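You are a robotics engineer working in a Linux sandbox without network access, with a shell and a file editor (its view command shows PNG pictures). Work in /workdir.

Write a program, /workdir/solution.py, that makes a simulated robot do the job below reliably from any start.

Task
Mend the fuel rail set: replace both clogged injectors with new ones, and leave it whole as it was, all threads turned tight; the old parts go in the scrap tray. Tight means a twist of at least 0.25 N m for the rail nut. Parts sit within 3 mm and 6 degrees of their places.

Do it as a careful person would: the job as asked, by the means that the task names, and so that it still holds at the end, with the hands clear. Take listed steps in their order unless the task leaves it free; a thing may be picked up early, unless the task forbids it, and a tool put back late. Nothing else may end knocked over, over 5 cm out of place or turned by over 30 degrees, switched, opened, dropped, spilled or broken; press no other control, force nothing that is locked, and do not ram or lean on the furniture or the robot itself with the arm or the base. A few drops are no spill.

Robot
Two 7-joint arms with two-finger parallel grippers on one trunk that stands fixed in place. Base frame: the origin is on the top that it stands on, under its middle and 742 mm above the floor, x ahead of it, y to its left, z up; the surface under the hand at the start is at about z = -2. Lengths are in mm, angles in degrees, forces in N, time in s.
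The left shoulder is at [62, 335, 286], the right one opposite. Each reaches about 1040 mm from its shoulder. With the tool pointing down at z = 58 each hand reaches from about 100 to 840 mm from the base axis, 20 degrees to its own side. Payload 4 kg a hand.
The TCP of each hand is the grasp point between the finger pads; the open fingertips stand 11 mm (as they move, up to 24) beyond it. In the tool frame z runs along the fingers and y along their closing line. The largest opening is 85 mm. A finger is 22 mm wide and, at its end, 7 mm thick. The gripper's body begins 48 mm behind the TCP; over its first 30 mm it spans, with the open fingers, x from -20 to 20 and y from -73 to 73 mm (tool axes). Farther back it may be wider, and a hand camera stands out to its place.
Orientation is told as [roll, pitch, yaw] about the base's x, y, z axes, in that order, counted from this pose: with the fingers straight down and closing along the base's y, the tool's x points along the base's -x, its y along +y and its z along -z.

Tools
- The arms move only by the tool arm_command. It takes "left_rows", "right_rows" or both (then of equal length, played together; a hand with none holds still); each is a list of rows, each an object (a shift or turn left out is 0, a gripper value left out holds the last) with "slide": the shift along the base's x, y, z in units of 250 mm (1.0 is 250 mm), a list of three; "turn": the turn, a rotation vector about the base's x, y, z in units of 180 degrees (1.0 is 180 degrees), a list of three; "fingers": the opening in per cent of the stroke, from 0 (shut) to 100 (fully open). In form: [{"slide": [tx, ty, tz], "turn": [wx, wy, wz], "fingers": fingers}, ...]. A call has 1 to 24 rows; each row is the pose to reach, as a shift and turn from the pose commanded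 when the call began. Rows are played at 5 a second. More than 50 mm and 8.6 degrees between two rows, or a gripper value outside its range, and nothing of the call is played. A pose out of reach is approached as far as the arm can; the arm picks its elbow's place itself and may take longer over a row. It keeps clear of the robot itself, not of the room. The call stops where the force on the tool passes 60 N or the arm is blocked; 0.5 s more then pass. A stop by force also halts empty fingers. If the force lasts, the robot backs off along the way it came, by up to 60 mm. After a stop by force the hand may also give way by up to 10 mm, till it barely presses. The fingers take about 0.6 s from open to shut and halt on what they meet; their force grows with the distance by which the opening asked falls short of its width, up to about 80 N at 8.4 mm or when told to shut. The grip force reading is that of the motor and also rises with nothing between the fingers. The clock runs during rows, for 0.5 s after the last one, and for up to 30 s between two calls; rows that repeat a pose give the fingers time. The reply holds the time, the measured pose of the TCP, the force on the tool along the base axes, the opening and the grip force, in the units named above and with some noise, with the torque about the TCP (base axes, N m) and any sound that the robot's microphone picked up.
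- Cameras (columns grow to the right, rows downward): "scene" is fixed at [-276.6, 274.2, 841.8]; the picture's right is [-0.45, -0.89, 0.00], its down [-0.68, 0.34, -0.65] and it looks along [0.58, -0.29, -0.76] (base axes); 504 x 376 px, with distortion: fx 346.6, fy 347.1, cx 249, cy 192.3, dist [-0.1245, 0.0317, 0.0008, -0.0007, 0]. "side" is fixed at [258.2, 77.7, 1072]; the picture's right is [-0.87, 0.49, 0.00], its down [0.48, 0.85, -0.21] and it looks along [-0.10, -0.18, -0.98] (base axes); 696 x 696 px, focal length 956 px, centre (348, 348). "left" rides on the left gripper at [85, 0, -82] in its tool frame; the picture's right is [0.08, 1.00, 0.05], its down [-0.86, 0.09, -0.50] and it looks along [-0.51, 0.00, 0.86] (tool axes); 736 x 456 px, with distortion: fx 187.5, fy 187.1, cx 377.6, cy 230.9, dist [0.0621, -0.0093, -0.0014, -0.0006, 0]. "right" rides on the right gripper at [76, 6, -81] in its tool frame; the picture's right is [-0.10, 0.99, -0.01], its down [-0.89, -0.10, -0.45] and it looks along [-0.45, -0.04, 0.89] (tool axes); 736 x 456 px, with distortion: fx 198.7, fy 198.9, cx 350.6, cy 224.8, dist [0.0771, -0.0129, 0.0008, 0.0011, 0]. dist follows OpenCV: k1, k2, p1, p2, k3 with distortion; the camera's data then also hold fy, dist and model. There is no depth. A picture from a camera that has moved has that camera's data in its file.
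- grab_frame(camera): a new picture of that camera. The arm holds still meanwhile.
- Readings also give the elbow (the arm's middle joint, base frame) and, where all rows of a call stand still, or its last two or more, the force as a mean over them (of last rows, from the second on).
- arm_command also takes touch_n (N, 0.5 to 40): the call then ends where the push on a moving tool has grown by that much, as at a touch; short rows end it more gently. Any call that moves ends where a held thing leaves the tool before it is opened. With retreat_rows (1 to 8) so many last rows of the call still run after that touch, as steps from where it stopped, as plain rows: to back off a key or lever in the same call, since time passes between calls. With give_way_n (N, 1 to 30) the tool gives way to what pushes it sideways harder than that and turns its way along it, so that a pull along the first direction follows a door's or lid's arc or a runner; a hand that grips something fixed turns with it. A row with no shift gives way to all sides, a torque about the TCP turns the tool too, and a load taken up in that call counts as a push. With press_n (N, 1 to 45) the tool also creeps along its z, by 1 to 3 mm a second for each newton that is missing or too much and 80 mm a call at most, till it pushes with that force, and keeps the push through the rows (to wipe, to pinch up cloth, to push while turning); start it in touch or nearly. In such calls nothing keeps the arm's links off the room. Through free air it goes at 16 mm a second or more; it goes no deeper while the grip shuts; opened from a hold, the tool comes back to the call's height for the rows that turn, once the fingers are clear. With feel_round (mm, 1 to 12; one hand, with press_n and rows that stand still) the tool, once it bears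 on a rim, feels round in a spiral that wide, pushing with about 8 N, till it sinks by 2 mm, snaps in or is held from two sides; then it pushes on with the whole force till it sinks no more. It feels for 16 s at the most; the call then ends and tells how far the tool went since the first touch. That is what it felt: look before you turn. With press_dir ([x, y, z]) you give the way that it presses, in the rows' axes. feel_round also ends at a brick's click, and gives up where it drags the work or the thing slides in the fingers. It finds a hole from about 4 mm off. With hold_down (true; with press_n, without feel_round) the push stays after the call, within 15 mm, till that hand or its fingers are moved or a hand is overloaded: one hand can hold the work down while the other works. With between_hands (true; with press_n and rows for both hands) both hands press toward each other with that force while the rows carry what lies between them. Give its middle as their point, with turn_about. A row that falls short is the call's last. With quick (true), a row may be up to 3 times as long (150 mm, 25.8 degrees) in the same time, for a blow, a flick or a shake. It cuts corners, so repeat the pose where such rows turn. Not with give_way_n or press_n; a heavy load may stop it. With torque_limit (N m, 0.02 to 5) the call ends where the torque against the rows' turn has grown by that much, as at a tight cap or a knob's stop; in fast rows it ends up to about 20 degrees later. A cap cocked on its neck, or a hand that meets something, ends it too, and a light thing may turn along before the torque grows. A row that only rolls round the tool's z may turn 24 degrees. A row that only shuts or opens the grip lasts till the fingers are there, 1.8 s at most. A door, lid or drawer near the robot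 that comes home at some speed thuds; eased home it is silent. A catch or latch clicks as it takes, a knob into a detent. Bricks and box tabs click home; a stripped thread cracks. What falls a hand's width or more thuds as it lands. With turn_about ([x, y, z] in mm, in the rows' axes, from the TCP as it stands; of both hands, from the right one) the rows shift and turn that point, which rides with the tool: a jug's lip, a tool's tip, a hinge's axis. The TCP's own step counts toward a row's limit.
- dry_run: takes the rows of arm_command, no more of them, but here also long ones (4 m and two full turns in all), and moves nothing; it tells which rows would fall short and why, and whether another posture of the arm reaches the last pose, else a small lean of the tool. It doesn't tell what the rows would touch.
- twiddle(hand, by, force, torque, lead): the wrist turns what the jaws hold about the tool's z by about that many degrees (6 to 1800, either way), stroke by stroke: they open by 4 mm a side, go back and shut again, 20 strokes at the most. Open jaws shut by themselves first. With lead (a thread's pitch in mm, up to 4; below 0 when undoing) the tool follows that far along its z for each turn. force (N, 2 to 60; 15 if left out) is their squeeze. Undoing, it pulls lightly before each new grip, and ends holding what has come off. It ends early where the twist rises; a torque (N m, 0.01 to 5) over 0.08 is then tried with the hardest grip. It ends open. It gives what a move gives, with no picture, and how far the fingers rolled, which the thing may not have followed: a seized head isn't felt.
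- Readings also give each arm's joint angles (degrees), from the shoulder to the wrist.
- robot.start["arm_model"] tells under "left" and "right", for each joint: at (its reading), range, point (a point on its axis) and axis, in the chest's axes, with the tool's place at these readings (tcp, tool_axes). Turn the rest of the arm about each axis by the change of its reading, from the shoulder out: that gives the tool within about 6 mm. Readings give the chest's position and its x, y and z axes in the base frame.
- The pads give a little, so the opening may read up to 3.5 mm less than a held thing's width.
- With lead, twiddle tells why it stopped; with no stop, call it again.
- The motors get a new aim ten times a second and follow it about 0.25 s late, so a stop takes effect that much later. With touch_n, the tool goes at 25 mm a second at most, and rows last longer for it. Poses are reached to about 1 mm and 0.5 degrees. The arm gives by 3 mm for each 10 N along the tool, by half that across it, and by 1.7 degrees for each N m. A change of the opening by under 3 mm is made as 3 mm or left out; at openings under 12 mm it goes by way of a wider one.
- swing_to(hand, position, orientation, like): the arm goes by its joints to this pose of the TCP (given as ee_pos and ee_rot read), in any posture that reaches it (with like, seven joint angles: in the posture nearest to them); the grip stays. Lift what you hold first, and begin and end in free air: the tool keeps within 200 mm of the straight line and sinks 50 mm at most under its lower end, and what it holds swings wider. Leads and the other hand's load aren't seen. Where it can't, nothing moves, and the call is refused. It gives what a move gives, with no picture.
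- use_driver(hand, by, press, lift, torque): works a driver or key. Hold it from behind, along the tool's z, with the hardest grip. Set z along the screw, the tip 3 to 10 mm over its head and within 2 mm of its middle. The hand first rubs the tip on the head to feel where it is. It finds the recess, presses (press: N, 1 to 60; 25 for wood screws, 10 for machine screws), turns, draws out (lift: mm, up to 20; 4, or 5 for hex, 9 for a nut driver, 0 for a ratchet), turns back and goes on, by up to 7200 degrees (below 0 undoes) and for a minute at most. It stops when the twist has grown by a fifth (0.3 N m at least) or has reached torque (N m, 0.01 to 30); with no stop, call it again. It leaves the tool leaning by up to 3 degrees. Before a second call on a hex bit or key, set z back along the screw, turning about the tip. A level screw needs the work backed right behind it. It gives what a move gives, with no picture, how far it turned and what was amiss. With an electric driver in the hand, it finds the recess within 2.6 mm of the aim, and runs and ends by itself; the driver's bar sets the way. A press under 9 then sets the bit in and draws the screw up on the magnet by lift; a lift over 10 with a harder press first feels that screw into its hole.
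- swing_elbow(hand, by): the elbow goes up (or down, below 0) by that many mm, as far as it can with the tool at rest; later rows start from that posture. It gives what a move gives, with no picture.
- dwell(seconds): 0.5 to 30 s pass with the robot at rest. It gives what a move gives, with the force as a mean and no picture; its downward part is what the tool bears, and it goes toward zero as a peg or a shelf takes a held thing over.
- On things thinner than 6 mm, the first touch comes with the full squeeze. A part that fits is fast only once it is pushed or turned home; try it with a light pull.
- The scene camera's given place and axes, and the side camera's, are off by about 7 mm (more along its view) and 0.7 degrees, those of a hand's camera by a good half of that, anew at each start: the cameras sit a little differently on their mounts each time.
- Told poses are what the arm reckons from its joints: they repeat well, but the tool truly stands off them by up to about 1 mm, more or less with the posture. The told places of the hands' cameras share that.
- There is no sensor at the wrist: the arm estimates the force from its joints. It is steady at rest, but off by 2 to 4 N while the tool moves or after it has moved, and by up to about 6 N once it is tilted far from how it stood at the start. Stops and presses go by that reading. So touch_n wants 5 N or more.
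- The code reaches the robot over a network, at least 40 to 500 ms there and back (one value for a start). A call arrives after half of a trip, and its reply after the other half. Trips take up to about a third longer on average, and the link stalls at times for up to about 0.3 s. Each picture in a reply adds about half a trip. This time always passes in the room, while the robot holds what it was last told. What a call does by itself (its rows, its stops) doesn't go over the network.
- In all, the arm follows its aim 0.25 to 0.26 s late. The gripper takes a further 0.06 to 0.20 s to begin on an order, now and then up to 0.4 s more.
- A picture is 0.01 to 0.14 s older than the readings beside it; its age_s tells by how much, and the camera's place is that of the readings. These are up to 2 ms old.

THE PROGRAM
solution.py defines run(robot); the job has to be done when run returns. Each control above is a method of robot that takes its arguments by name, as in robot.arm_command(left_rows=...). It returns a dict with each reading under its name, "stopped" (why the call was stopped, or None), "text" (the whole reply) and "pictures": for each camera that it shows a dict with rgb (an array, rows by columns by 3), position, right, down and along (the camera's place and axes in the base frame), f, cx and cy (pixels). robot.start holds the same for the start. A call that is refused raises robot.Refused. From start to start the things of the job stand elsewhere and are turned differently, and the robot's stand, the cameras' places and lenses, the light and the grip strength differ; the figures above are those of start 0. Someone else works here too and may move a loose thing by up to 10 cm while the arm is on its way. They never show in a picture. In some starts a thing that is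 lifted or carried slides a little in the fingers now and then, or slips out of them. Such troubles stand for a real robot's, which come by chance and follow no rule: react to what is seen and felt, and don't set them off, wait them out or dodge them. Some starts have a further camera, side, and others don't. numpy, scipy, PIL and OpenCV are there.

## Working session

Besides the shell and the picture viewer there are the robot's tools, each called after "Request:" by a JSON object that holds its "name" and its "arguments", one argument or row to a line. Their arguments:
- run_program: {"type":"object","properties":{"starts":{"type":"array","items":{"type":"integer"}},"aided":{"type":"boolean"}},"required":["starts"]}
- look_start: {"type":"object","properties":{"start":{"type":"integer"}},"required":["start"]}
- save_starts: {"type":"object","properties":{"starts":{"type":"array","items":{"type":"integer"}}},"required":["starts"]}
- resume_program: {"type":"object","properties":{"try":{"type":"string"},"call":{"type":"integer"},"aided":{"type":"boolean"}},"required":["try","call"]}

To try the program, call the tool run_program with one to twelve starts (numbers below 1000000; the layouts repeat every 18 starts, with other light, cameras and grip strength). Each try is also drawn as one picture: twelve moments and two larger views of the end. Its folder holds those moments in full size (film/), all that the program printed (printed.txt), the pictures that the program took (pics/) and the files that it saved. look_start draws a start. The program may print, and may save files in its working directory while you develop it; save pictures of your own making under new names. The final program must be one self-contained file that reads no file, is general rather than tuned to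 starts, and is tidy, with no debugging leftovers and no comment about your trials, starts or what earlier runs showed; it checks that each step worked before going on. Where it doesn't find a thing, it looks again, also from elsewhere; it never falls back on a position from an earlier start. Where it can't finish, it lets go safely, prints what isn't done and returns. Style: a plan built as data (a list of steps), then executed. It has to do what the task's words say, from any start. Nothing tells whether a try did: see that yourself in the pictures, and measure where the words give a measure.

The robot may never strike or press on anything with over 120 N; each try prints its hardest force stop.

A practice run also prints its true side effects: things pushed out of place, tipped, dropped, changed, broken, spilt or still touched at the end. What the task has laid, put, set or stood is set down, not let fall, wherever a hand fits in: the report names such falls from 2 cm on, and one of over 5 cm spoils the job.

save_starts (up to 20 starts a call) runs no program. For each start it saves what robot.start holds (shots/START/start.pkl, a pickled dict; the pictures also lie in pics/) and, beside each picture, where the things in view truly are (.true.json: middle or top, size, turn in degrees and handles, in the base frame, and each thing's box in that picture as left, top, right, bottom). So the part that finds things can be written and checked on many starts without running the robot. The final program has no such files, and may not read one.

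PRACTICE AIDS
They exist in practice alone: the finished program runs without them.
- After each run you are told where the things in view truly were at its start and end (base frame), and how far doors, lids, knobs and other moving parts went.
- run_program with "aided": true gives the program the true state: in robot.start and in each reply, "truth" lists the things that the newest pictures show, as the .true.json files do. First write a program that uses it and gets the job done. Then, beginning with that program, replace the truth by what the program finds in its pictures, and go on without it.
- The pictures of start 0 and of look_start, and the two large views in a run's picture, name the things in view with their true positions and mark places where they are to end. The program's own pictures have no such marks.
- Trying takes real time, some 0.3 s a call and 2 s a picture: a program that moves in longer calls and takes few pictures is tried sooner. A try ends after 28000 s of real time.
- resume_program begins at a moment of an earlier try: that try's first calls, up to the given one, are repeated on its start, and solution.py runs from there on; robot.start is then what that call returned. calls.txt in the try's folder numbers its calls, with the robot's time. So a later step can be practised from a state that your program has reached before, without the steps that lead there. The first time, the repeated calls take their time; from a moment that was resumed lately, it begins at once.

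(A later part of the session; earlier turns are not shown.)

View /workdir/v/a.jpg

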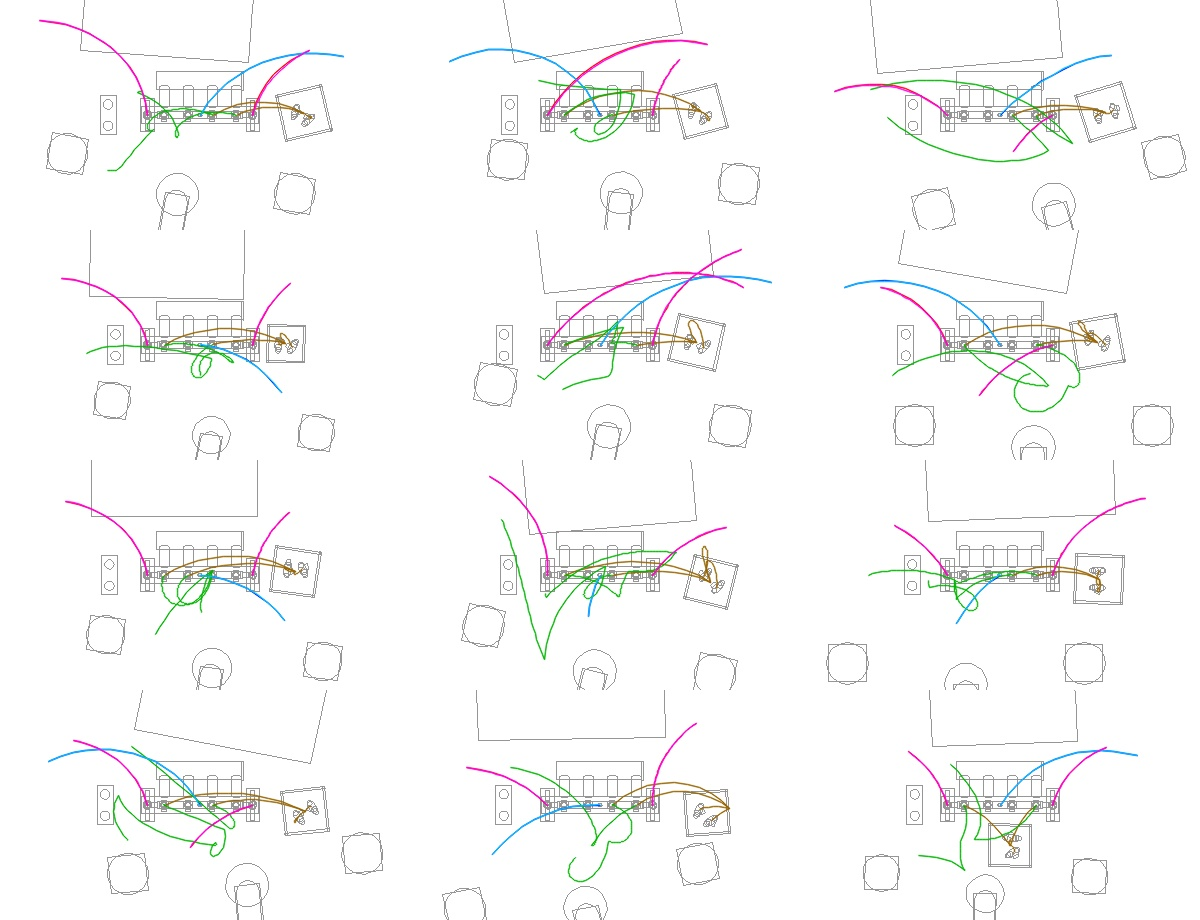

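```bash
cd /workdir/dev && wc -l src/* && cat src/f_things.py
```

```text
   168 src/a_geometry.py
    68 src/b_robot_model.py
   278 src/c_views.py
    46 src/d_parts.py
   340 src/e_hands.py
   339 src/f_things.py
   224 src/g_bench.py
   316 src/h_worker.py
   334 src/i_steps.py
  2113 total
# ---------------------------------------------------------------- the loose things

WORK_AREA = (-80, 760), (-680, 680)
FAINT_MATCH, GOOD_MATCH = 0.3, 0.55
FIXED = 1e-3


@dataclass(eq=False)
class Grasp:
    """A way to take a thing. `laying` are the tool's axes for setting it down again, unless it then points down.

    Held by its "top" a thing can be mounted, by its "side" handed over; if the hold is "awkward", only set down.
    """
    tool: Pose
    width: float
    hold: str = "top"
    cost: float = 0.0
    laying: np.ndarray = None


def above_table(tool, width, table):
    """A tool pose, drawn back as far as the opened fingertips need to clear the table."""
    lowest = tool(box((-11, 11), (-width / 2 - 13, width / 2 + 13), (fingertip(width),)))[:, 2].min()
    return tool.backed(max(0, table + 1.5 - lowest) / max(-tool.axes[2, 2], 0.1))


@dataclass(eq=False)
class Thing:
    """A loose part with its pose as last seen or left. `home` is where `taker` took it off the set."""
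    pose: Pose
    scale: float
    mounted: bool = True
    lost: bool = False
    home: Pose = None
    taker: Hand = None

    slides, sure_outlines = (FIXED, 3, FIXED, FIXED), 2

    def parts(self, pose=None):
        return (pose or self.pose).place(self.shape, self.scale)

    def middle(self, pose=None):
        return (pose or self.pose)(self.middle_height * self.scale * Z)

    def centred(self, middle, axes):
        """The pose with these axes in which its middle is at a point."""
        return Pose(middle, axes).backed(self.middle_height * self.scale)

    def nudged(self, pose, change):
        """A pose shifted and turned about the thing's middle, in its own axes."""
        pose = Pose(self.middle(pose), pose.axes).nudged(change)
        return self.centred(pose.at, pose.axes)

    def top_grasp(self, facing, pose=None):
        """The grasp along the thing's own z, with the camera toward this heading in the thing's frame."""
        width = self.top_width * self.scale
        return Grasp((pose or self.pose) @ from_above((self.tip_height * self.scale + fingertip(width)) * Z, facing), width)

    def grasps(self, table):
        return [self.top_grasp(facing) for facing in self.facings] if self.pose.axes[2, 2] > 0.7 else self.lying_grasps(table)

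    def homes(self):
        """The poses in which it may go back on the set."""
        return [self.home]

    def find(self, views, near, reach, table):
        """The pose round a place in which it matches the views best, and how well, from 0 to 1."""
        fits = [(pose, match) for pose, match in self.fits(views, near, reach, table) if -8 < self.middle(pose)[2] - table < 175]
        return max(fits, key=lambda fit: fit[1], default=(self.pose, 0.0))

    def seen_at(self, pose):
        """Takes a sighting, unless it only confirms where a hand has left the thing, which is known more exactly."""
        if self.lost or norm(np.vstack(self.parts(pose)) - np.vstack(self.parts())).max() > self.sight_error:
            self.pose, self.lost = pose, False

    def fit_in_hand(self, views, grip):
        """Refines the thing's pose in a hand from views that are given in the tool frame."""
        pivot = upright((fingertip(self.top_width) - 4) * Z)
        spreads, count, offsets = (*self.slides, 0.3, FIXED), self.sure_outlines, (0,)
        if len(views) > 1:
            spreads, count, offsets = (2, 2, 5, self.slides[3], 0.3, 3), None, (0, -4, 4)

        def slid(x):
            return pivot.nudged((x[0], 0, x[1], x[5], x[2], 0)) @ pivot.inverse() @ grip @ upright(ORIGIN, x[3])

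        fits = []
        for aside, sunk, tilt in itertools.product(offsets, (0, 3.5, 7), offsets):
            start = (aside, sunk, 0, 0, 0, 2 * tilt)
            x, shares = align(views, lambda x: self.outlines(slid(x + start).moved(x[4] * Y))[:count], spreads)
            fits.append((shares.mean() - norm(start) / 200, x + start))
        return slid(max(fits, key=lambda fit: fit[0])[1])


def nut_outlines(pose, scale, faces=(1,)):
    """The edges of these faces and, of a nut on its edge, the whole body's outline."""
    body = [pose(NUT * scale)] * bool(abs(pose.axes[2, 2]) < 0.5)
    return [(tint, [pose(edge * scale)], body) for face in faces for tint, edge in NUT_EDGES[face]] + [("any", body, [])] * len(body)


def dark_spots(view):
    """The pixels in the middle of small dark spots, the darkest first."""
    light = np.log(view.tint("light") + 10)
    depth = np.max([cv2.GaussianBlur(light, (0, 0), 2 * size) - cv2.GaussianBlur(light, (0, 0), size)
                    for size in (1, 1.8, 3.2, 5)], axis=0)
    peaks = (depth == cv2.dilate(depth, np.ones((9, 9)))) & (depth > 0.08) & (view.clear > 0)
    return np.argwhere(peaks)[np.argsort(-depth[peaks]), ::-1]


def loneliness(views, places):
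    """For each place, how many times rougher all views are there than on the empty table round it."""
    ratios, rings = [], lathe(*((0, radius) for radius in (4, 8, 11, 22, 26, 30)), sides=12).reshape(2, 3, 12, 3)
    for view in views:
        rough = cv2.morphologyEx(np.log(view.tint("light") + 10), cv2.MORPH_GRADIENT, np.ones((3, 3)))
        inner, outer = (sample(np.where(view.empty, rough, known), view.project(places[:, None, None] + ring)).max(1)
                        for known, ring in enumerate(rings))
        ratios.append(np.percentile(inner, 25, axis=1) / (np.percentile(outer, 65, axis=1) + 0.01))
    return np.min(ratios, axis=0)


class Nut(Thing):
    name, shape, facings = "nut", [NUT], dict.fromkeys(range(0, 360, 20), 0)
    middle_height, tip_height, top_width, sight_error = 7.5, 2.5, 24.6, 3.5

    def homes(self):
        return [upright(self.home.at, yaw) for yaw in self.facings]

    def outlines(self, pose):
        return nut_outlines(pose, self.scale)

    def likeness(self, views, middles, axes):
        """For each place, how much the views show a nut there: a dark hole in an even face with a sharp rim."""
        total = np.zeros(len(middles))
        for view, (side, rings) in itertools.product(views, NUT_RINGS.items()):
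            facing = unit(view.camera.at - middles) @ axes[:, 2] * side > 0.25
            pixels = view.project(middles[facing, None] + self.centred(ORIGIN, axes)(rings * self.scale))
            hole, face, inner, outer = np.split(np.log(sample(view.tint("light"), pixels) + 10), 4, axis=1)
            rim, depth = np.minimum(abs(inner - outer), 0.5).mean(1), np.minimum(np.median(face, axis=1) - hole.mean(1), 0.6)
            total[facing] += (rim + depth - 2 * face.std(1)).clip(0) * (sample(view.clear, pixels) > 0.99).all(1)
        return total

    def lying_flat(self, views, middle):
        """Its pose round this middle. With its boss up, the rim lies lower than the hole, and the face is uneven."""
        top = middle + self.middle_height * self.scale * Z
        top = top + align(views, lambda x: [("dark", [top + x + lathe((0, 4.1)) * self.scale], [])], (2, 2, 2), (4, 3, 2))[0]
        step = 1.75 + align(views, lambda x: [("any", [top + lathe((-1.75 - x[0], 11.9)) * self.scale], [])], (4,), [2.5] * 3)[0][0]
        fan = np.array([[turn(Z * way) @ X * radius for way in range(-50, 51, 10)] for radius in np.linspace(6.5, 10, 8)])
        lights = [sample(view.tint("light"), view.project(upright(top, heading(view.camera.at - top))(fan * self.scale)))
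                  for view in views]
        unevenness = np.ptp(np.log(np.add(lights, 10)), axis=1).mean(1).min()
        return self.centred(top - self.middle_height * self.scale * Z, DOWN if step + 15 * unevenness > 3.2 else np.eye(3))

    def fit(self, views, pose):
        on_edge = abs(pose.axes[2, 2]) < 0.5
        if not on_edge and not self.mounted:
            pose = self.lying_flat(views, self.middle(pose))
        sights = [unit(view.camera.at - pose.at) @ pose.axes[:, 2] for view in views]
        faces = tuple(side for side in NUT_EDGES if max(np.multiply(sights, side)) > 0.25) or (1,)

        def placed(x):
            return self.centred(self.middle(pose) + x[:3], turn(Z * x[3] * on_edge) @ pose.axes)

        x, shares = align(views, lambda x: nut_outlines(placed(x), self.scale, faces), (2, 2, 2, 10), (4, 3, 2.5, 2.5))
        middle = self.middle(placed(x))[None]
        proofs = loneliness(views, middle) - 0.6 if on_edge else [2 * self.likeness([view], middle, pose.axes) for view in views]
        return placed(x), shares[:2 * len(faces)].mean() * np.clip(proofs, 0, 1).mean()

    def fits(self, views, near, reach, table):
        """Fits close by and wherever a hole may be seen, flat or on its edge. A lone rough spot is worth a closer look."""
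        def behind_spots(heights):
            places = np.vstack([view.hit(spots, table + height) for view, spots in zip(views, holes) if len(spots)
                                for height in heights] + [near])
            return places[norm((places - near)[:, :2]) <= reach]

        holes, half = [dark_spots(view)[:150] for view in views], self.middle_height * self.scale
        flat, upended = behind_spots(np.arange(9, 170, 2.5)) - half * Z, behind_spots((8, 10, 12, 14, 16))
        close_by = near + box(np.arange(-9, 10), np.arange(-9, 10), np.arange(-10, 11, 2))
        trials = [(close_by, np.eye(3)), (flat, np.eye(3)), (flat, DOWN)]
        trials += [(upended + side * half * axes[:, 2], axes) for side in (-1, 1)
                   for axes in (turn(Z * yaw) @ turn(Y * 90) for yaw in range(0, 360, 15))]
        guesses = []
        for middles, axes in trials:
            likeness = self.likeness(views, middles, axes)
            for _ in range(2):
                middle = middles[likeness.argmax()]
                guesses.append((likeness.max(), self.centred(middle, axes)))
                likeness[norm(middles - middle) < 20] = 0
        lonely = loneliness(views, np.array([self.middle(pose) for _, pose in guesses])) > 1.1
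        guesses = [guess for guess, alone in zip(guesses, lonely) if guess[0] > 0.2 and (alone or abs(guess[1].axes[2, 2]) > 0.5)]
        fits = [self.fit(views, pose) for _, pose in sorted(guesses, key=lambda guess: -guess[0])[:8]]
        spots = Chart.around((*near[:2], table + 10), reach + 1, 5).points.reshape(-1, 3)
        ratios = loneliness(views, spots)
        return fits + [(self.centred(spots[ratios.argmax()], turn(Y * 90)), min(ratios.max() / 6, GOOD_MATCH))]

    def grasps(self, table):
        """One that is not upright is rolled toward upright as it is set down; from a cramped place it is only taken out."""
        axis, width = self.pose.axes[:, 2], self.top_width * self.scale
        face = round(axis[2] * 0.75)
        grasps, roll = (super().grasps(table), 0) if face > 0 else ([], 72 if face else 48)
        ways = range(0, 360, 20) if face else [heading(axis)]
        for way, (facing, least, most), lean in itertools.product(ways, ((0, -40, 32), (180, -32, 40)), (-24, -12, 0, 12, 24, 32, 40)):
            ahead, across = turn(Z * way).T[:2]
            tool = from_above(self.middle() - ahead * lean / 6, way + facing).turned(across * lean)
            tool = above_table(tool.backed(fingertip(width) - 6), width, table)
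            if roll and least + roll <= lean <= most:
                grasps.append(Grasp(tool, width, "awkward", max(lean, roll - lean) / 30, tool.turned(across * -roll).axes))
            grasps += [Grasp(tool @ upright((aside, 0, -3)), width, "awkward", 8 + abs(aside) / 7, tool.axes) for aside in (-7, 0, 7)]
        return grasps


def rail_outlines(pose, scale, covers=()):
    valve = pose.place(RAIL_VALVE, scale)
    return [("blue", pose.place([RAIL_TUBE, *RAIL_EARS, *RAIL_CUPS], scale), [*valve, *covers]), ("any", valve, [])]


def blue_streak(views, height, shortest):
    """The middle and direction of the long blue patch at this height, and its length; None without one."""
    chart = Chart(*WORK_AREA, height, 2.5)
    blue = cv2.dilate(np.uint8(chart.votes(views, lambda view: view.mask("blue")) > 0.55), np.ones((7, 7)))
    for pose, (length, width) in map(rectangle, chart.patches(blue, 16 * shortest)):
        if length > shortest and width < max(70, length / 4.5):
            return pose, length
    return None


class Rail(Thing):
    name, shape, facings = "rail", RAIL, {0: 0, 180: 0}
    middle_height, tip_height, top_width, sight_error = 22.0, 8.0, 22.0, 5.0

    def outlines(self, pose):
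        return rail_outlines(pose, self.scale)

    def overlap(self, views, pose):
        return overlap(views, *self.outlines(pose)[0])

    def fit(self, views, pose):
        """Where it comes out nearly level, on its cups or on its side, it is fitted as level."""
        def refined(pose, turns, *reaches):
            x, shares = align(views, lambda x: self.outlines(self.nudged(pose, x)), (8, 5, 5, *turns), *reaches)
            return self.nudged(pose, x), shares

        pose, shares = refined(pose, (10, 3, 3), (12, 8, 6, 4, 3, 2.5))
        upward = np.round(pose.axes[2] * 0.6)
        if upward.any() and abs(pose.axes[2, 0]) < 0.04 and angle_between(pose.axes[2], upward) < 12:
            level = self.centred(self.middle(pose), turn(np.degrees(np.cross(pose.axes @ upward, Z))) @ pose.axes)
            pose, shares = refined(level, FIXED + 2 * abs(upward))
        return pose, 0.6 * self.overlap(views, pose) + shares @ (0.3, 0.1)

    def fits(self, views, near, reach, table):
        """Fits from where it was, and from the ends of the blue streak in each view and in all of them together."""
        way, sightings = self.pose.axes[:, 0], []
        for view, streak in ((view, blue_streak([view], near[2], 140)) for view in views):
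            if streak:
                pose, length = streak
                way = pose.axes[:, 0] * np.copysign(1, pose.axes[:, 0] @ way)
                sightings.append([(view, pose.at + end * way * length / 2) for end in (-1, 1)])
        guesses = []
        for group in [[ends] for ends in sightings] + [sightings] * (len(sightings) > 1):
            first, last = map(crossing, zip(*group))
            along, spare = unit(last - first), norm(last - first) / 2 - 178 * self.scale
            guesses += [self.centred((first + last) / 2 + shift * along, axes_from(along, Z)[:, (2, 0, 1)] @ turn(X * roll))
                        for roll in range(0, 360, 90) for shift in (-spare, 0, spare)]
        guesses.sort(key=lambda pose: -self.overlap(views, pose))
        likeliest = max((self.fit(views, pose) for pose in [self.pose] + guesses[:3]), key=lambda fit: fit[1])
        return [likeliest] + [self.fit(views, self.nudged(likeliest[0], (0, 0, 0, roll, 0, 0))) for roll in (90, 180, 270)]

    def lying_grasps(self, table):
        """Across the tube, between two cups or over one, so that its middle stays free for the other hand."""
        down = self.pose.axes[:, 1] * np.copysign(1, -self.pose.axes[2, 1])
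        grasps = []
        for (x, low, cost), end, facing in itertools.product(((36, 0, 0), (72, 13, 0.5)), (-1, 1), (-1, 1)):
            width = (31 - low) * self.scale
            tool = Pose(self.pose(np.array([end * x, 0, (31 + low) / 2]) * self.scale), axes_from(down, self.pose.axes[:, 0] * facing))
            grasps.append(Grasp(above_table(tool.backed(fingertip(width) - 8), width, table), width, "side", cost))
        return grasps


@dataclass(eq=False)
class Injector(Thing):
    tint: str = "green"

    name, shape, facings = "injector", INJECTOR, {facing: (wrap(facing + 90) / 60) ** 2 for facing in range(0, 360, 15)}
    middle_height, tip_height, top_width, sight_error = 39.0, 55.0, 12.8, 0.0
    slides, sure_outlines = (FIXED, 3, 5, 10), 1

    def outlines(self, pose):
        body, ends = pose.place(INJECTOR_BODY, self.scale), pose.place(INJECTOR_ENDS, self.scale)
        return [(self.tint, body, ends + pose.place(INJECTOR_SOCKET, self.scale)), ("any", ends, body),
                ("line", pose.place(INJECTOR_RINGS, self.scale), body + ends)]

    def overlap(self, views, pose=None):
        return overlap(views, *self.outlines(pose or self.pose)[0])

    def fit(self, views, pose):
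        x, shares = align(views, lambda x: self.outlines(self.nudged(pose, x)), (4, 4, 4, 5, 5, 20))
        pose = self.nudged(pose, x)
        return pose, 0.6 * self.overlap(views, pose) + shares @ (0.2, 0.1, 0.1)

    def best_fits(self, views, guesses, count):
        """Fits from so many of the likeliest guesses that differ clearly."""
        different = []
        for guess in sorted(guesses, key=lambda pose: -self.overlap(views, pose)):
            if len(different) < count and all(norm(guess.way_to(other)[1]) > 35 for other in different):
                different.append(guess)
        return [self.fit(views, guess) for guess in different]

    def rolled_fits(self, views, pose):
        return self.best_fits(views, [pose @ upright(ORIGIN, roll) for roll in range(0, 360, 15)], 2)

    def fits(self, views, near, reach, table):
        """Fits at the nearest patch of its colour, whichever way it lies or stands there."""
        chart, sightings = Chart.around(near, reach + 30, 1.5), []
        for view in views:
            patches = chart.patches(chart.votes([view], lambda view: view.mask(self.tint)) > 0.5, 150, 2500)
            middles = [patch.mean(0) for patch in patches if norm(patch.mean(0) - near) < reach]
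            sightings += [(view, middle) for middle in sorted(middles, key=lambda middle: norm(middle - near))[:1]]
        if not sightings:
            return []
        middle, rests = crossing(sightings), [turn(Y * 90) @ turn(Z * roll) for roll in (10, 170, 270)] + [np.eye(3)]
        fits = self.best_fits(views, [self.centred(middle + 2 * axes[:, 1], axes)
                                      for axes in (turn(Z * yaw) @ rest for yaw in range(0, 360, 15) for rest in rests)], 4)
        likeliest = max(fits, key=lambda fit: fit[1])[0]
        return fits + [fit for end_for_end in (0, 180)
                       for fit in self.rolled_fits(views, self.nudged(likeliest, (0, 0, 0, 0, end_for_end, 0)))]

    def lying_grasps(self, table):
        """Across the nozzle end or, where that is cramped, elsewhere."""
        axis = self.pose.axes[:, 2]
        across, grasps = unit(np.cross(axis, Z)), []
        down, levelling = np.cross(axis, across), tilted(self.pose.axes, 90) @ self.pose.axes.T
        for (hold, height, width, closing, cost), pitch, lean, facing in itertools.product(
                [("side", 12, 17.8, across, 0), ("side", 17.5, 19.8, across, 0.7),
                 ("awkward", 62, 12.8, across, 0.5), ("awkward", 32, 63.5, axis, 0.5)],
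                (0, -13, 13, -26, 26, -39, 39), (0, -9, 9), (-1, 1)):
            along = np.cross(closing, down)
            axes = turn(along * lean) @ turn(closing * pitch) @ axes_from(down, along * facing)
            spot, width = self.pose((height + 0.12 * pitch * (closing is across)) * self.scale * Z), width * self.scale
            tool = above_table(Pose(spot, axes).backed(fingertip(width) - 8), width, table)
            grasps.append(Grasp(tool, width, hold, cost + (pitch / 30) ** 2 + (lean / 8) ** 2, levelling @ axes))
        return grasps
```

```bash
cd /workdir/dev && cat src/h_worker.py
```

```text
# ---------------------------------------------------------------- looking, taking and putting down

SURVEY = [((280, 130, 380), 75), ((260, 130, 380), -165), ((280, 480, 380), 90)]
WIDER_SURVEY = [((200, 60, 300), 170), ((420, 330, 400), 0), ((150, 560, 300), -10), ((330, 0, 420), 0)]
UNSEEN_SPACE = [box((130, 900), (-450, 450), (-10, 160)), box((380, 900), (-450, 450), (-10, 310))]
CLOSE_LOOKS, FAR_LOOKS = (75, 120, 170, 230), (210, 270, 330)
MEETING_PLACES = [(280, 0, 290), (330, 0, 380), (230, 0, 330), (400, 0, 450),
                  (150, 0, 330), (170, 0, 270), (160, 70, 310), (160, -70, 310)]
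PLAY = 12.0
DETOUR = 5.0
GIVING_HAND = Solid(gripper_parts(20 + PLAY) + WRIST_PARTS)


def cheapest(options, room_of, least, ample=15.0):
    """The choice with the lowest cost among pairs (cost, choice), where a lack of room adds to the cost."""
    lowest, best = np.inf, None
    for cost, choice in sorted(options, key=lambda option: option[0]):
        if cost >= lowest:
            break
        room = room_of(choice)
        cost += 4 * max(0.0, (ample - room) / (ample - least)) ** 2
        if room >= least and cost < lowest:
            lowest, best = cost, choice
    if best is None:
        raise NoRoom("there is no pose with room enough")
    return best


def taking_facings(thing, taker, grip):
    """The costs of the facings with which a hand can take a thing out of the other one's grip, and bring it home."""
    return {facing: cost + strain(taker.side, thing.top_grasp(facing, thing.home).tool) for facing, cost in thing.facings.items()
            if GIVING_HAND.clearance(thing.top_grasp(facing, grip).tool(hand_points(OPEN / 2)), 12) >= 12}


class Worker:
    """Both hands at the bench."""

    def __init__(self, robot):
        readings = dict(robot.start)
        self.hands = [Hand(robot, name, readings) for name in ("left", "right")]
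        self.first_views = [self.look(hand, picture=robot.start["pictures"][hand.name]) for hand in self.hands]
        self.bench, self.tried = None, []
        self.troubles = Trouble, robot.Refused, ValueError

    def other(self, hand):
        return self.hands[hand is self.hands[0]]

    def holder_of(self, thing):
        return next((hand for hand in self.hands if hand.held is thing), None)

    def surroundings(self, *leave_out):
        held = [hand.held for hand in self.hands]
        return STAND_PARTS + (self.bench.parts([*held, *leave_out]) if self.bench else UNSEEN_SPACE)

    def travel(self, hand, goal, gap=None):
        table = box((-300, 1200), (-1200, 1200), (-99, self.bench.table if self.bench else 0))
        obstacles = Solid(self.surroundings() + self.other(hand).parts() + [table])
        hand.travel(goal, obstacles, gap)
        if hand.is_wound_up() and not hand.held:
            hand.travel(hand.rest, obstacles)
            hand.unwind()
            hand.travel(goal, obstacles)

    def send_to_rest(self, hand):
        if not hand.is_at(hand.rest, 10):
            self.travel(hand, hand.rest)

    def go(self, hand, goal, gap=None):
        """Brings a hand to a pose, with the other one out of the way."""
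        self.send_to_rest(self.other(hand))
        self.travel(hand, goal, gap)

    def choose(self, options, leave_out=(), least=2.0, ample=15.0):
        """The best of options (cost, hand, tool poses, opening, ...) without its cost. Those tried before count as worse."""
        solids = {hand: Solid(self.surroundings(*leave_out) + self.other(hand).parts(self.other(hand).rest))
                  for hand in self.hands}
        gauge = functools.cache(lambda hand, gap: hand.gauge(solids[hand], gap))

        def cost_of(cost, hand, poses):
            tried = sum(user is hand and norm(pose.at - poses[0].at) < 10 and abs(pose.axes - poses[0].axes).max() < 0.2
                        for user, pose in self.tried)
            return cost + max(strain(hand.side, pose) for pose in poses) + tried

        def room_of(choice):
            hand, poses, gap = choice[:3]
            points = hand_points(round(gap))
            over_table = min((pose(points)[:, 2] + 20 * (points[:, 2] > -20)).min() for pose in poses) - self.bench.table - 10
            return min(*map(gauge(hand, gap), poses), np.inf if over_table > 0 else -np.inf)

        choice = cheapest([(cost_of(*option[:3]), option[1:]) for option in options], room_of, least, ample)
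        self.tried.append((choice[0], choice[1][0]))
        return choice

    def look(self, hand, thing=None, picture=None):
        """A view without the robot and, if a thing is looked for, without what could be taken for it."""
        parts = hand.arm_parts() + hand.pose.place(hand.load) + self.other(hand).parts()
        view = hand.look(picture).without(parts + (self.bench.lookalikes(thing) if thing else STAND_PARTS))
        if thing:
            view.empty = view.without(self.surroundings(thing)).clear
        return view

    def survey(self, spots):
        views = []
        for hand, (place, facing) in itertools.product(self.hands, spots):
            self.go(hand, from_above(np.multiply(place, (1, hand.side, 1)), facing * hand.side), OPEN)
            views.append(self.look(hand))
        return views

    def look_at(self, place, distances, hands, thing=None, count=2):
        """Views of a place from different sides."""
        views, blockers = [], Solid(self.surroundings(thing))
        poses = [(distance / 100 + norm(tilt) / 25, from_above(place, facing).turned(tilt).backed(distance))
                 for facing in range(0, 360, 30) for distance in distances
                 for tilt in [ORIGIN] + [25 * turn(Z * way) @ X for way in range(0, 360, 90)]]
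        for _ in range(count):
            options = []
            for hand, (cost, pose) in itertools.product(hands, poses):
                eye = pose(hand.mount.at)
                if all(angle_between(eye - place, view.camera.at - place) > 28 for view in views):
                    cost += 3 * (blockers.clearance(np.linspace(place + 12 * Z, eye, 30)) < 2)
                    cost += hand.reach_to(place) / 600 + norm(hand.aim.way_to(pose)[1]) / 500
                    options.append((cost, hand, [pose], hand.gap if hand.held else OPEN))
            hand, (pose,), gap = self.choose(options, least=10, ample=45)
            self.go(hand, pose, gap)
            views.append(self.look(hand, thing))
            hands = [hand]
        return views

    def locate(self, thing):
        """Finds a thing anew, round its last known place or else all over the table, and returns views that show it."""
        table = self.bench.table
        below = np.array([*thing.middle()[:2], table + 12])
        spots = sorted(box((160, 440), (-450, -150, 150, 450), below[2:]), key=lambda spot: norm(spot - below))
        for place, distances in [(thing.middle(), CLOSE_LOOKS)] * (not thing.lost) + [(spot, FAR_LOOKS) for spot in (below, *spots)]:
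            with contextlib.suppress(NoRoom):
                for _ in range(3):
                    views = self.look_at(place, distances, self.hands, thing)
                    pose, match = thing.find(views, place, distances[0] + 50, table)
                    if match < FAINT_MATCH:
                        break
                    if match > GOOD_MATCH and distances == CLOSE_LOOKS and norm(thing.middle(pose) - place) < 35:
                        thing.seen_at(pose)
                        return views
                    place, distances = thing.middle(pose), CLOSE_LOOKS
        raise Trouble(f"the {thing.name} is nowhere to be seen")

    def close_on(self, hand, thing, grasp):
        """Goes the last way to a grasp and shuts the fingers."""
        hand.settle(grasp.tool.backed(20))
        if hand.feel(grasp.tool.at - hand.aim.at):
            if norm(hand.pose.at - grasp.tool.at) > 4:
                raise Trouble(f"the fingers met something on their way to the {thing.name}")
            hand.settle(hand.pose.backed(1.5))
        hand.set_gap(0)
        if not -3.5 < hand.gap - grasp.width < 8:
            raise Trouble(f"the fingers did not shut on the {thing.name}")

    def lift(self, hand, thing, grasp, distance=30):
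        """Draws a gripped thing straight up."""
        hand.take(thing, grasp)
        if thing.mounted:
            thing.mounted, thing.taker, thing.home = False, hand, thing.home or hand.pose @ hand.grip
        goal = hand.aim.moved(distance * Z)
        hand.shift(distance * Z, 2)
        if not hand.is_at(goal, 5):
            hand.shift((hand.pose.at - hand.aim.at) * Z)
            thing.mounted = norm(hand.leave().pose.at - thing.home.at) < 10
            raise Trouble(f"the {thing.name} does not come up")

    def pick_up(self, thing, cost_of=lambda hand, hold, grip: 0.0):
        """Takes a loose thing by the best grasp, with cost_of added, and returns the hand."""
        views = self.locate(thing)

        def choose(keep=None):
            options = []
            for hand, grasp in itertools.product(self.hands, thing.grasps(self.bench.table)):
                poses = [grasp.tool.backed(distance) for distance in (0, 20, 40)]
                cost = grasp.cost + cost_of(hand, grasp.hold, grasp.tool.inverse() @ thing.pose)
                options.append((cost - (hand is keep and hand.is_at(poses[-1], 10)), hand, poses, grasp.width + PLAY, grasp))
            return self.choose(options, [thing], least=-1, ample=8)

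        hand, poses, gap, grasp = choose()
        self.go(hand, poses[-1], gap)
        views.append(self.look(hand, thing))
        pose, match = thing.fit(views, thing.pose)
        if min(match, thing.fit(views[-1:], pose)[1]) < FAINT_MATCH:
            raise Trouble(f"the {thing.name} is no longer where it was")
        thing.seen_at(pose)
        self.tried.pop()
        hand, poses, gap, grasp = choose(hand)
        if not hand.is_at(poses[-1], 10) or abs(hand.gap - gap) > 3:
            self.go(hand, poses[-1], gap)
        self.close_on(hand, thing, grasp)
        self.lift(hand, thing, grasp)
        return hand

    def fetch(self, thing):
        """Gets a thing into a hand that holds it by its top and can bring it home, and returns that hand."""
        def cost_of(hand, hold, grip):
            if hold == "top":
                costs = [strain(hand.side, home @ grip.inverse()) + (thing.taker is self.other(hand)) for home in thing.homes()]
            else:
                costs = taking_facings(thing, self.other(hand), grip).values() if hold == "side" else []
            return min([DETOUR, *costs])

        for _ in range(6):
            hand = self.holder_of(thing) or self.pick_up(thing, cost_of)
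            if cost_of(hand, hand.grasp.hold, hand.grip) >= DETOUR:
                self.park(hand, [thing.taker] if thing.taker else self.hands)
            elif hand.grasp.hold == "side":
                return self.hand_over(hand, self.other(hand))
            else:
                return hand
        raise Trouble(f"no hand can bring the {thing.name} to its place")

    def let_go(self, hand):
        """Opens the fingers and draws back."""
        if hand.held:
            hand.leave()
        hand.set_gap(min(hand.gap + PLAY, OPEN))
        hand.move(hand.aim.backed(35), 12)

    def park(self, hand, reachers):
        """Sets the held thing down, best where these hands can reach it and after a short way over bare table."""
        thing, options = hand.held, []
        tool = Pose(ORIGIN, tilted(hand.aim.axes, 180) if hand.grasp.laying is None else hand.grasp.laying)
        tool = tool.moved(-thing.middle(tool @ hand.grip) * (1, 1, 0) - tool(np.vstack(hand.load))[:, 2].min() * Z)
        next_grasp = min(replace(thing, pose=tool @ hand.grip).grasps(0), key=lambda grasp: grasp.cost)
        tools = [tool, next_grasp.tool] if next_grasp.hold == "awkward" else [tool]
        footprint, room_at = wireframe([tool(np.vstack(hand.load))], 30), self.bench.free_room([thing])
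        for place in box(range(120, 640, 25), range(-575, 576, 25), (self.bench.table,)):
            if room_at(place[None]) > 35 and 250 < hand.reach_to(place) < 700:
                way = norm(place - hand.aim.at) * (1 + 2 * np.mean(room_at(np.linspace(hand.aim.at, place)) < 5))
                missed = sum(not 250 < user.reach_to(place) < 660 for user in reachers)
                for yaw in range(0, 360, 15 if thing is self.bench.rail else 45):
                    room = room_at(upright(place, yaw)(footprint)).min()
                    if room > 15:
                        cost = (way + abs(wrap(yaw))) / 400 + max(0, 3 - room / 20) ** 2 + 2 * DETOUR * missed
                        options.append((cost, hand, [upright(place, yaw) @ tool for tool in tools], hand.gap + PLAY))
        tool = self.choose(options, least=10, ample=40)[1][0]
        self.go(hand, tool.moved(22 * Z))
        hand.check_grip()
        if not hand.feel(-45 * Z):
            raise Trouble(f"the {thing.name} did not come down on the table")
        self.let_go(hand)

    def lower_home(self, hand, above, slack, offsets, force=TOUCH):
        """Brings the held thing home and lowers it to within slack of its height; where it lands higher, tries beside."""
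        thing, options = hand.held, []
        for home in thing.homes():
            tool = hand.tool_for_load(home).moved((above + 10) * Z)
            options.append((abs(joints_for(hand.side, tool)[6]) / 200, hand, [tool], hand.gap + PLAY, home))
        _, (hover,), _, home = self.choose(options, least=-3, ample=3)
        self.go(hand, hover)
        for dx, dy, yaw in offsets:
            if not hand.check_grip():
                raise Trouble(f"the {thing.name} has turned in the fingers")
            tool = hand.tool_for_load(home)
            hand.settle(tool.nudged((dx, dy, 0, 0, 0, yaw)).moved(above * Z))
            hand.feel(-(above + 8) * Z, force)
            if hand.pose.at[2] < tool.at[2] + slack:
                return
            hand.shift((tool.at[2] + above - hand.pose.at[2]) * Z)
        raise Trouble(f"the {thing.name} does not go into its place")

    def meeting_poses(self, giver, taker):
        """Where one hand holds out its thing, where the other takes it by its top, and with which facing."""
        thing, options, room_at = giver.held, [], self.bench.free_room([giver.held])
        facings = taking_facings(thing, taker, giver.grip)
        facings = {facing: cost for facing, cost in facings.items() if cost < min(facings.values()) + 1}
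        for place, toward, rise, roll in itertools.product(np.array(MEETING_PLACES, float), (70, 90, 110, 130),
                                                           (15, 35, 55, 75), range(0, 360, 20)):
            axis = turn(Z * toward * taker.side) @ turn(Y * -rise) @ X
            pose = Pose(place, axes_from(axis, Z) @ turn(Z * roll))
            giving = giver.tool_for_load(pose)
            cost = strain(giver.side, giving) + (room_at(place[None])[0] < 30)
            if cost < 3:
                for facing, extra in facings.items():
                    taking = thing.top_grasp(facing, pose).tool
                    options.append((cost + extra + strain(taker.side, taking), (giving, taking, facing)))
        room = {hand: hand.gauge(Solid(self.surroundings()), OPEN / 2) for hand in self.hands}
        return cheapest(options, lambda choice: min(room[giver](choice[0]), room[taker](choice[1])), 25, 50)

    def hand_over(self, giver, taker):
        """Passes a thing that is held by its side to a hand that takes it by its top."""
        thing = giver.held
        giving, taking, facing = self.meeting_poses(giver, taker)
        self.go(giver, giving)
        self.travel(taker, taking.backed(30), thing.top_width + 2 * PLAY)
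        views, expected = [self.look_between(hand) for hand in (taker, giver)], giver.pose @ giver.grip
        fits = [thing.fit(views, expected.moved(4 * way)) for way in (ORIGIN, X, -X, Y, -Y, Z, -Z)]
        thing.pose, match = max(fits, key=lambda fit: fit[1])
        if match < FAINT_MATCH - 0.1:
            self.park(giver, self.hands)
            raise Trouble(f"the {thing.name} did not lie in the hand as expected")
        giver.grip, grasp = giver.pose.inverse() @ thing.pose, thing.top_grasp(facing)
        self.close_on(taker, thing, grasp)
        taker.take(thing, grasp)
        self.let_go(giver)
        views = [self.look_between(hand) for hand in (taker, giver)]
        taker.know_grip(thing.fit_in_hand([view.seen_from(taker.pose) for view in views], taker.grip), views[0])
        return taker

    def look_between(self, hand):
        other = self.other(hand)
        return hand.look().without(other.pose.place(gripper_parts(other.gap)))

    def draw_back(self):
        """Takes the hands away from whatever they were at. An empty one lets go first; a load is to be gripped anew."""
        for hand in sorted(self.hands, key=lambda hand: bool(hand.held)):
            if not hand.is_at(hand.rest, 10):
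                if hand.held:
                    hand.grasp.hold, hand.grasp.laying = "awkward", None
                else:
                    hand.set_gap(min(hand.gap + PLAY / 2, OPEN))
                hand.shift(30 * (Z if hand.held else -hand.aim.axes[:, 2]), 6)
```

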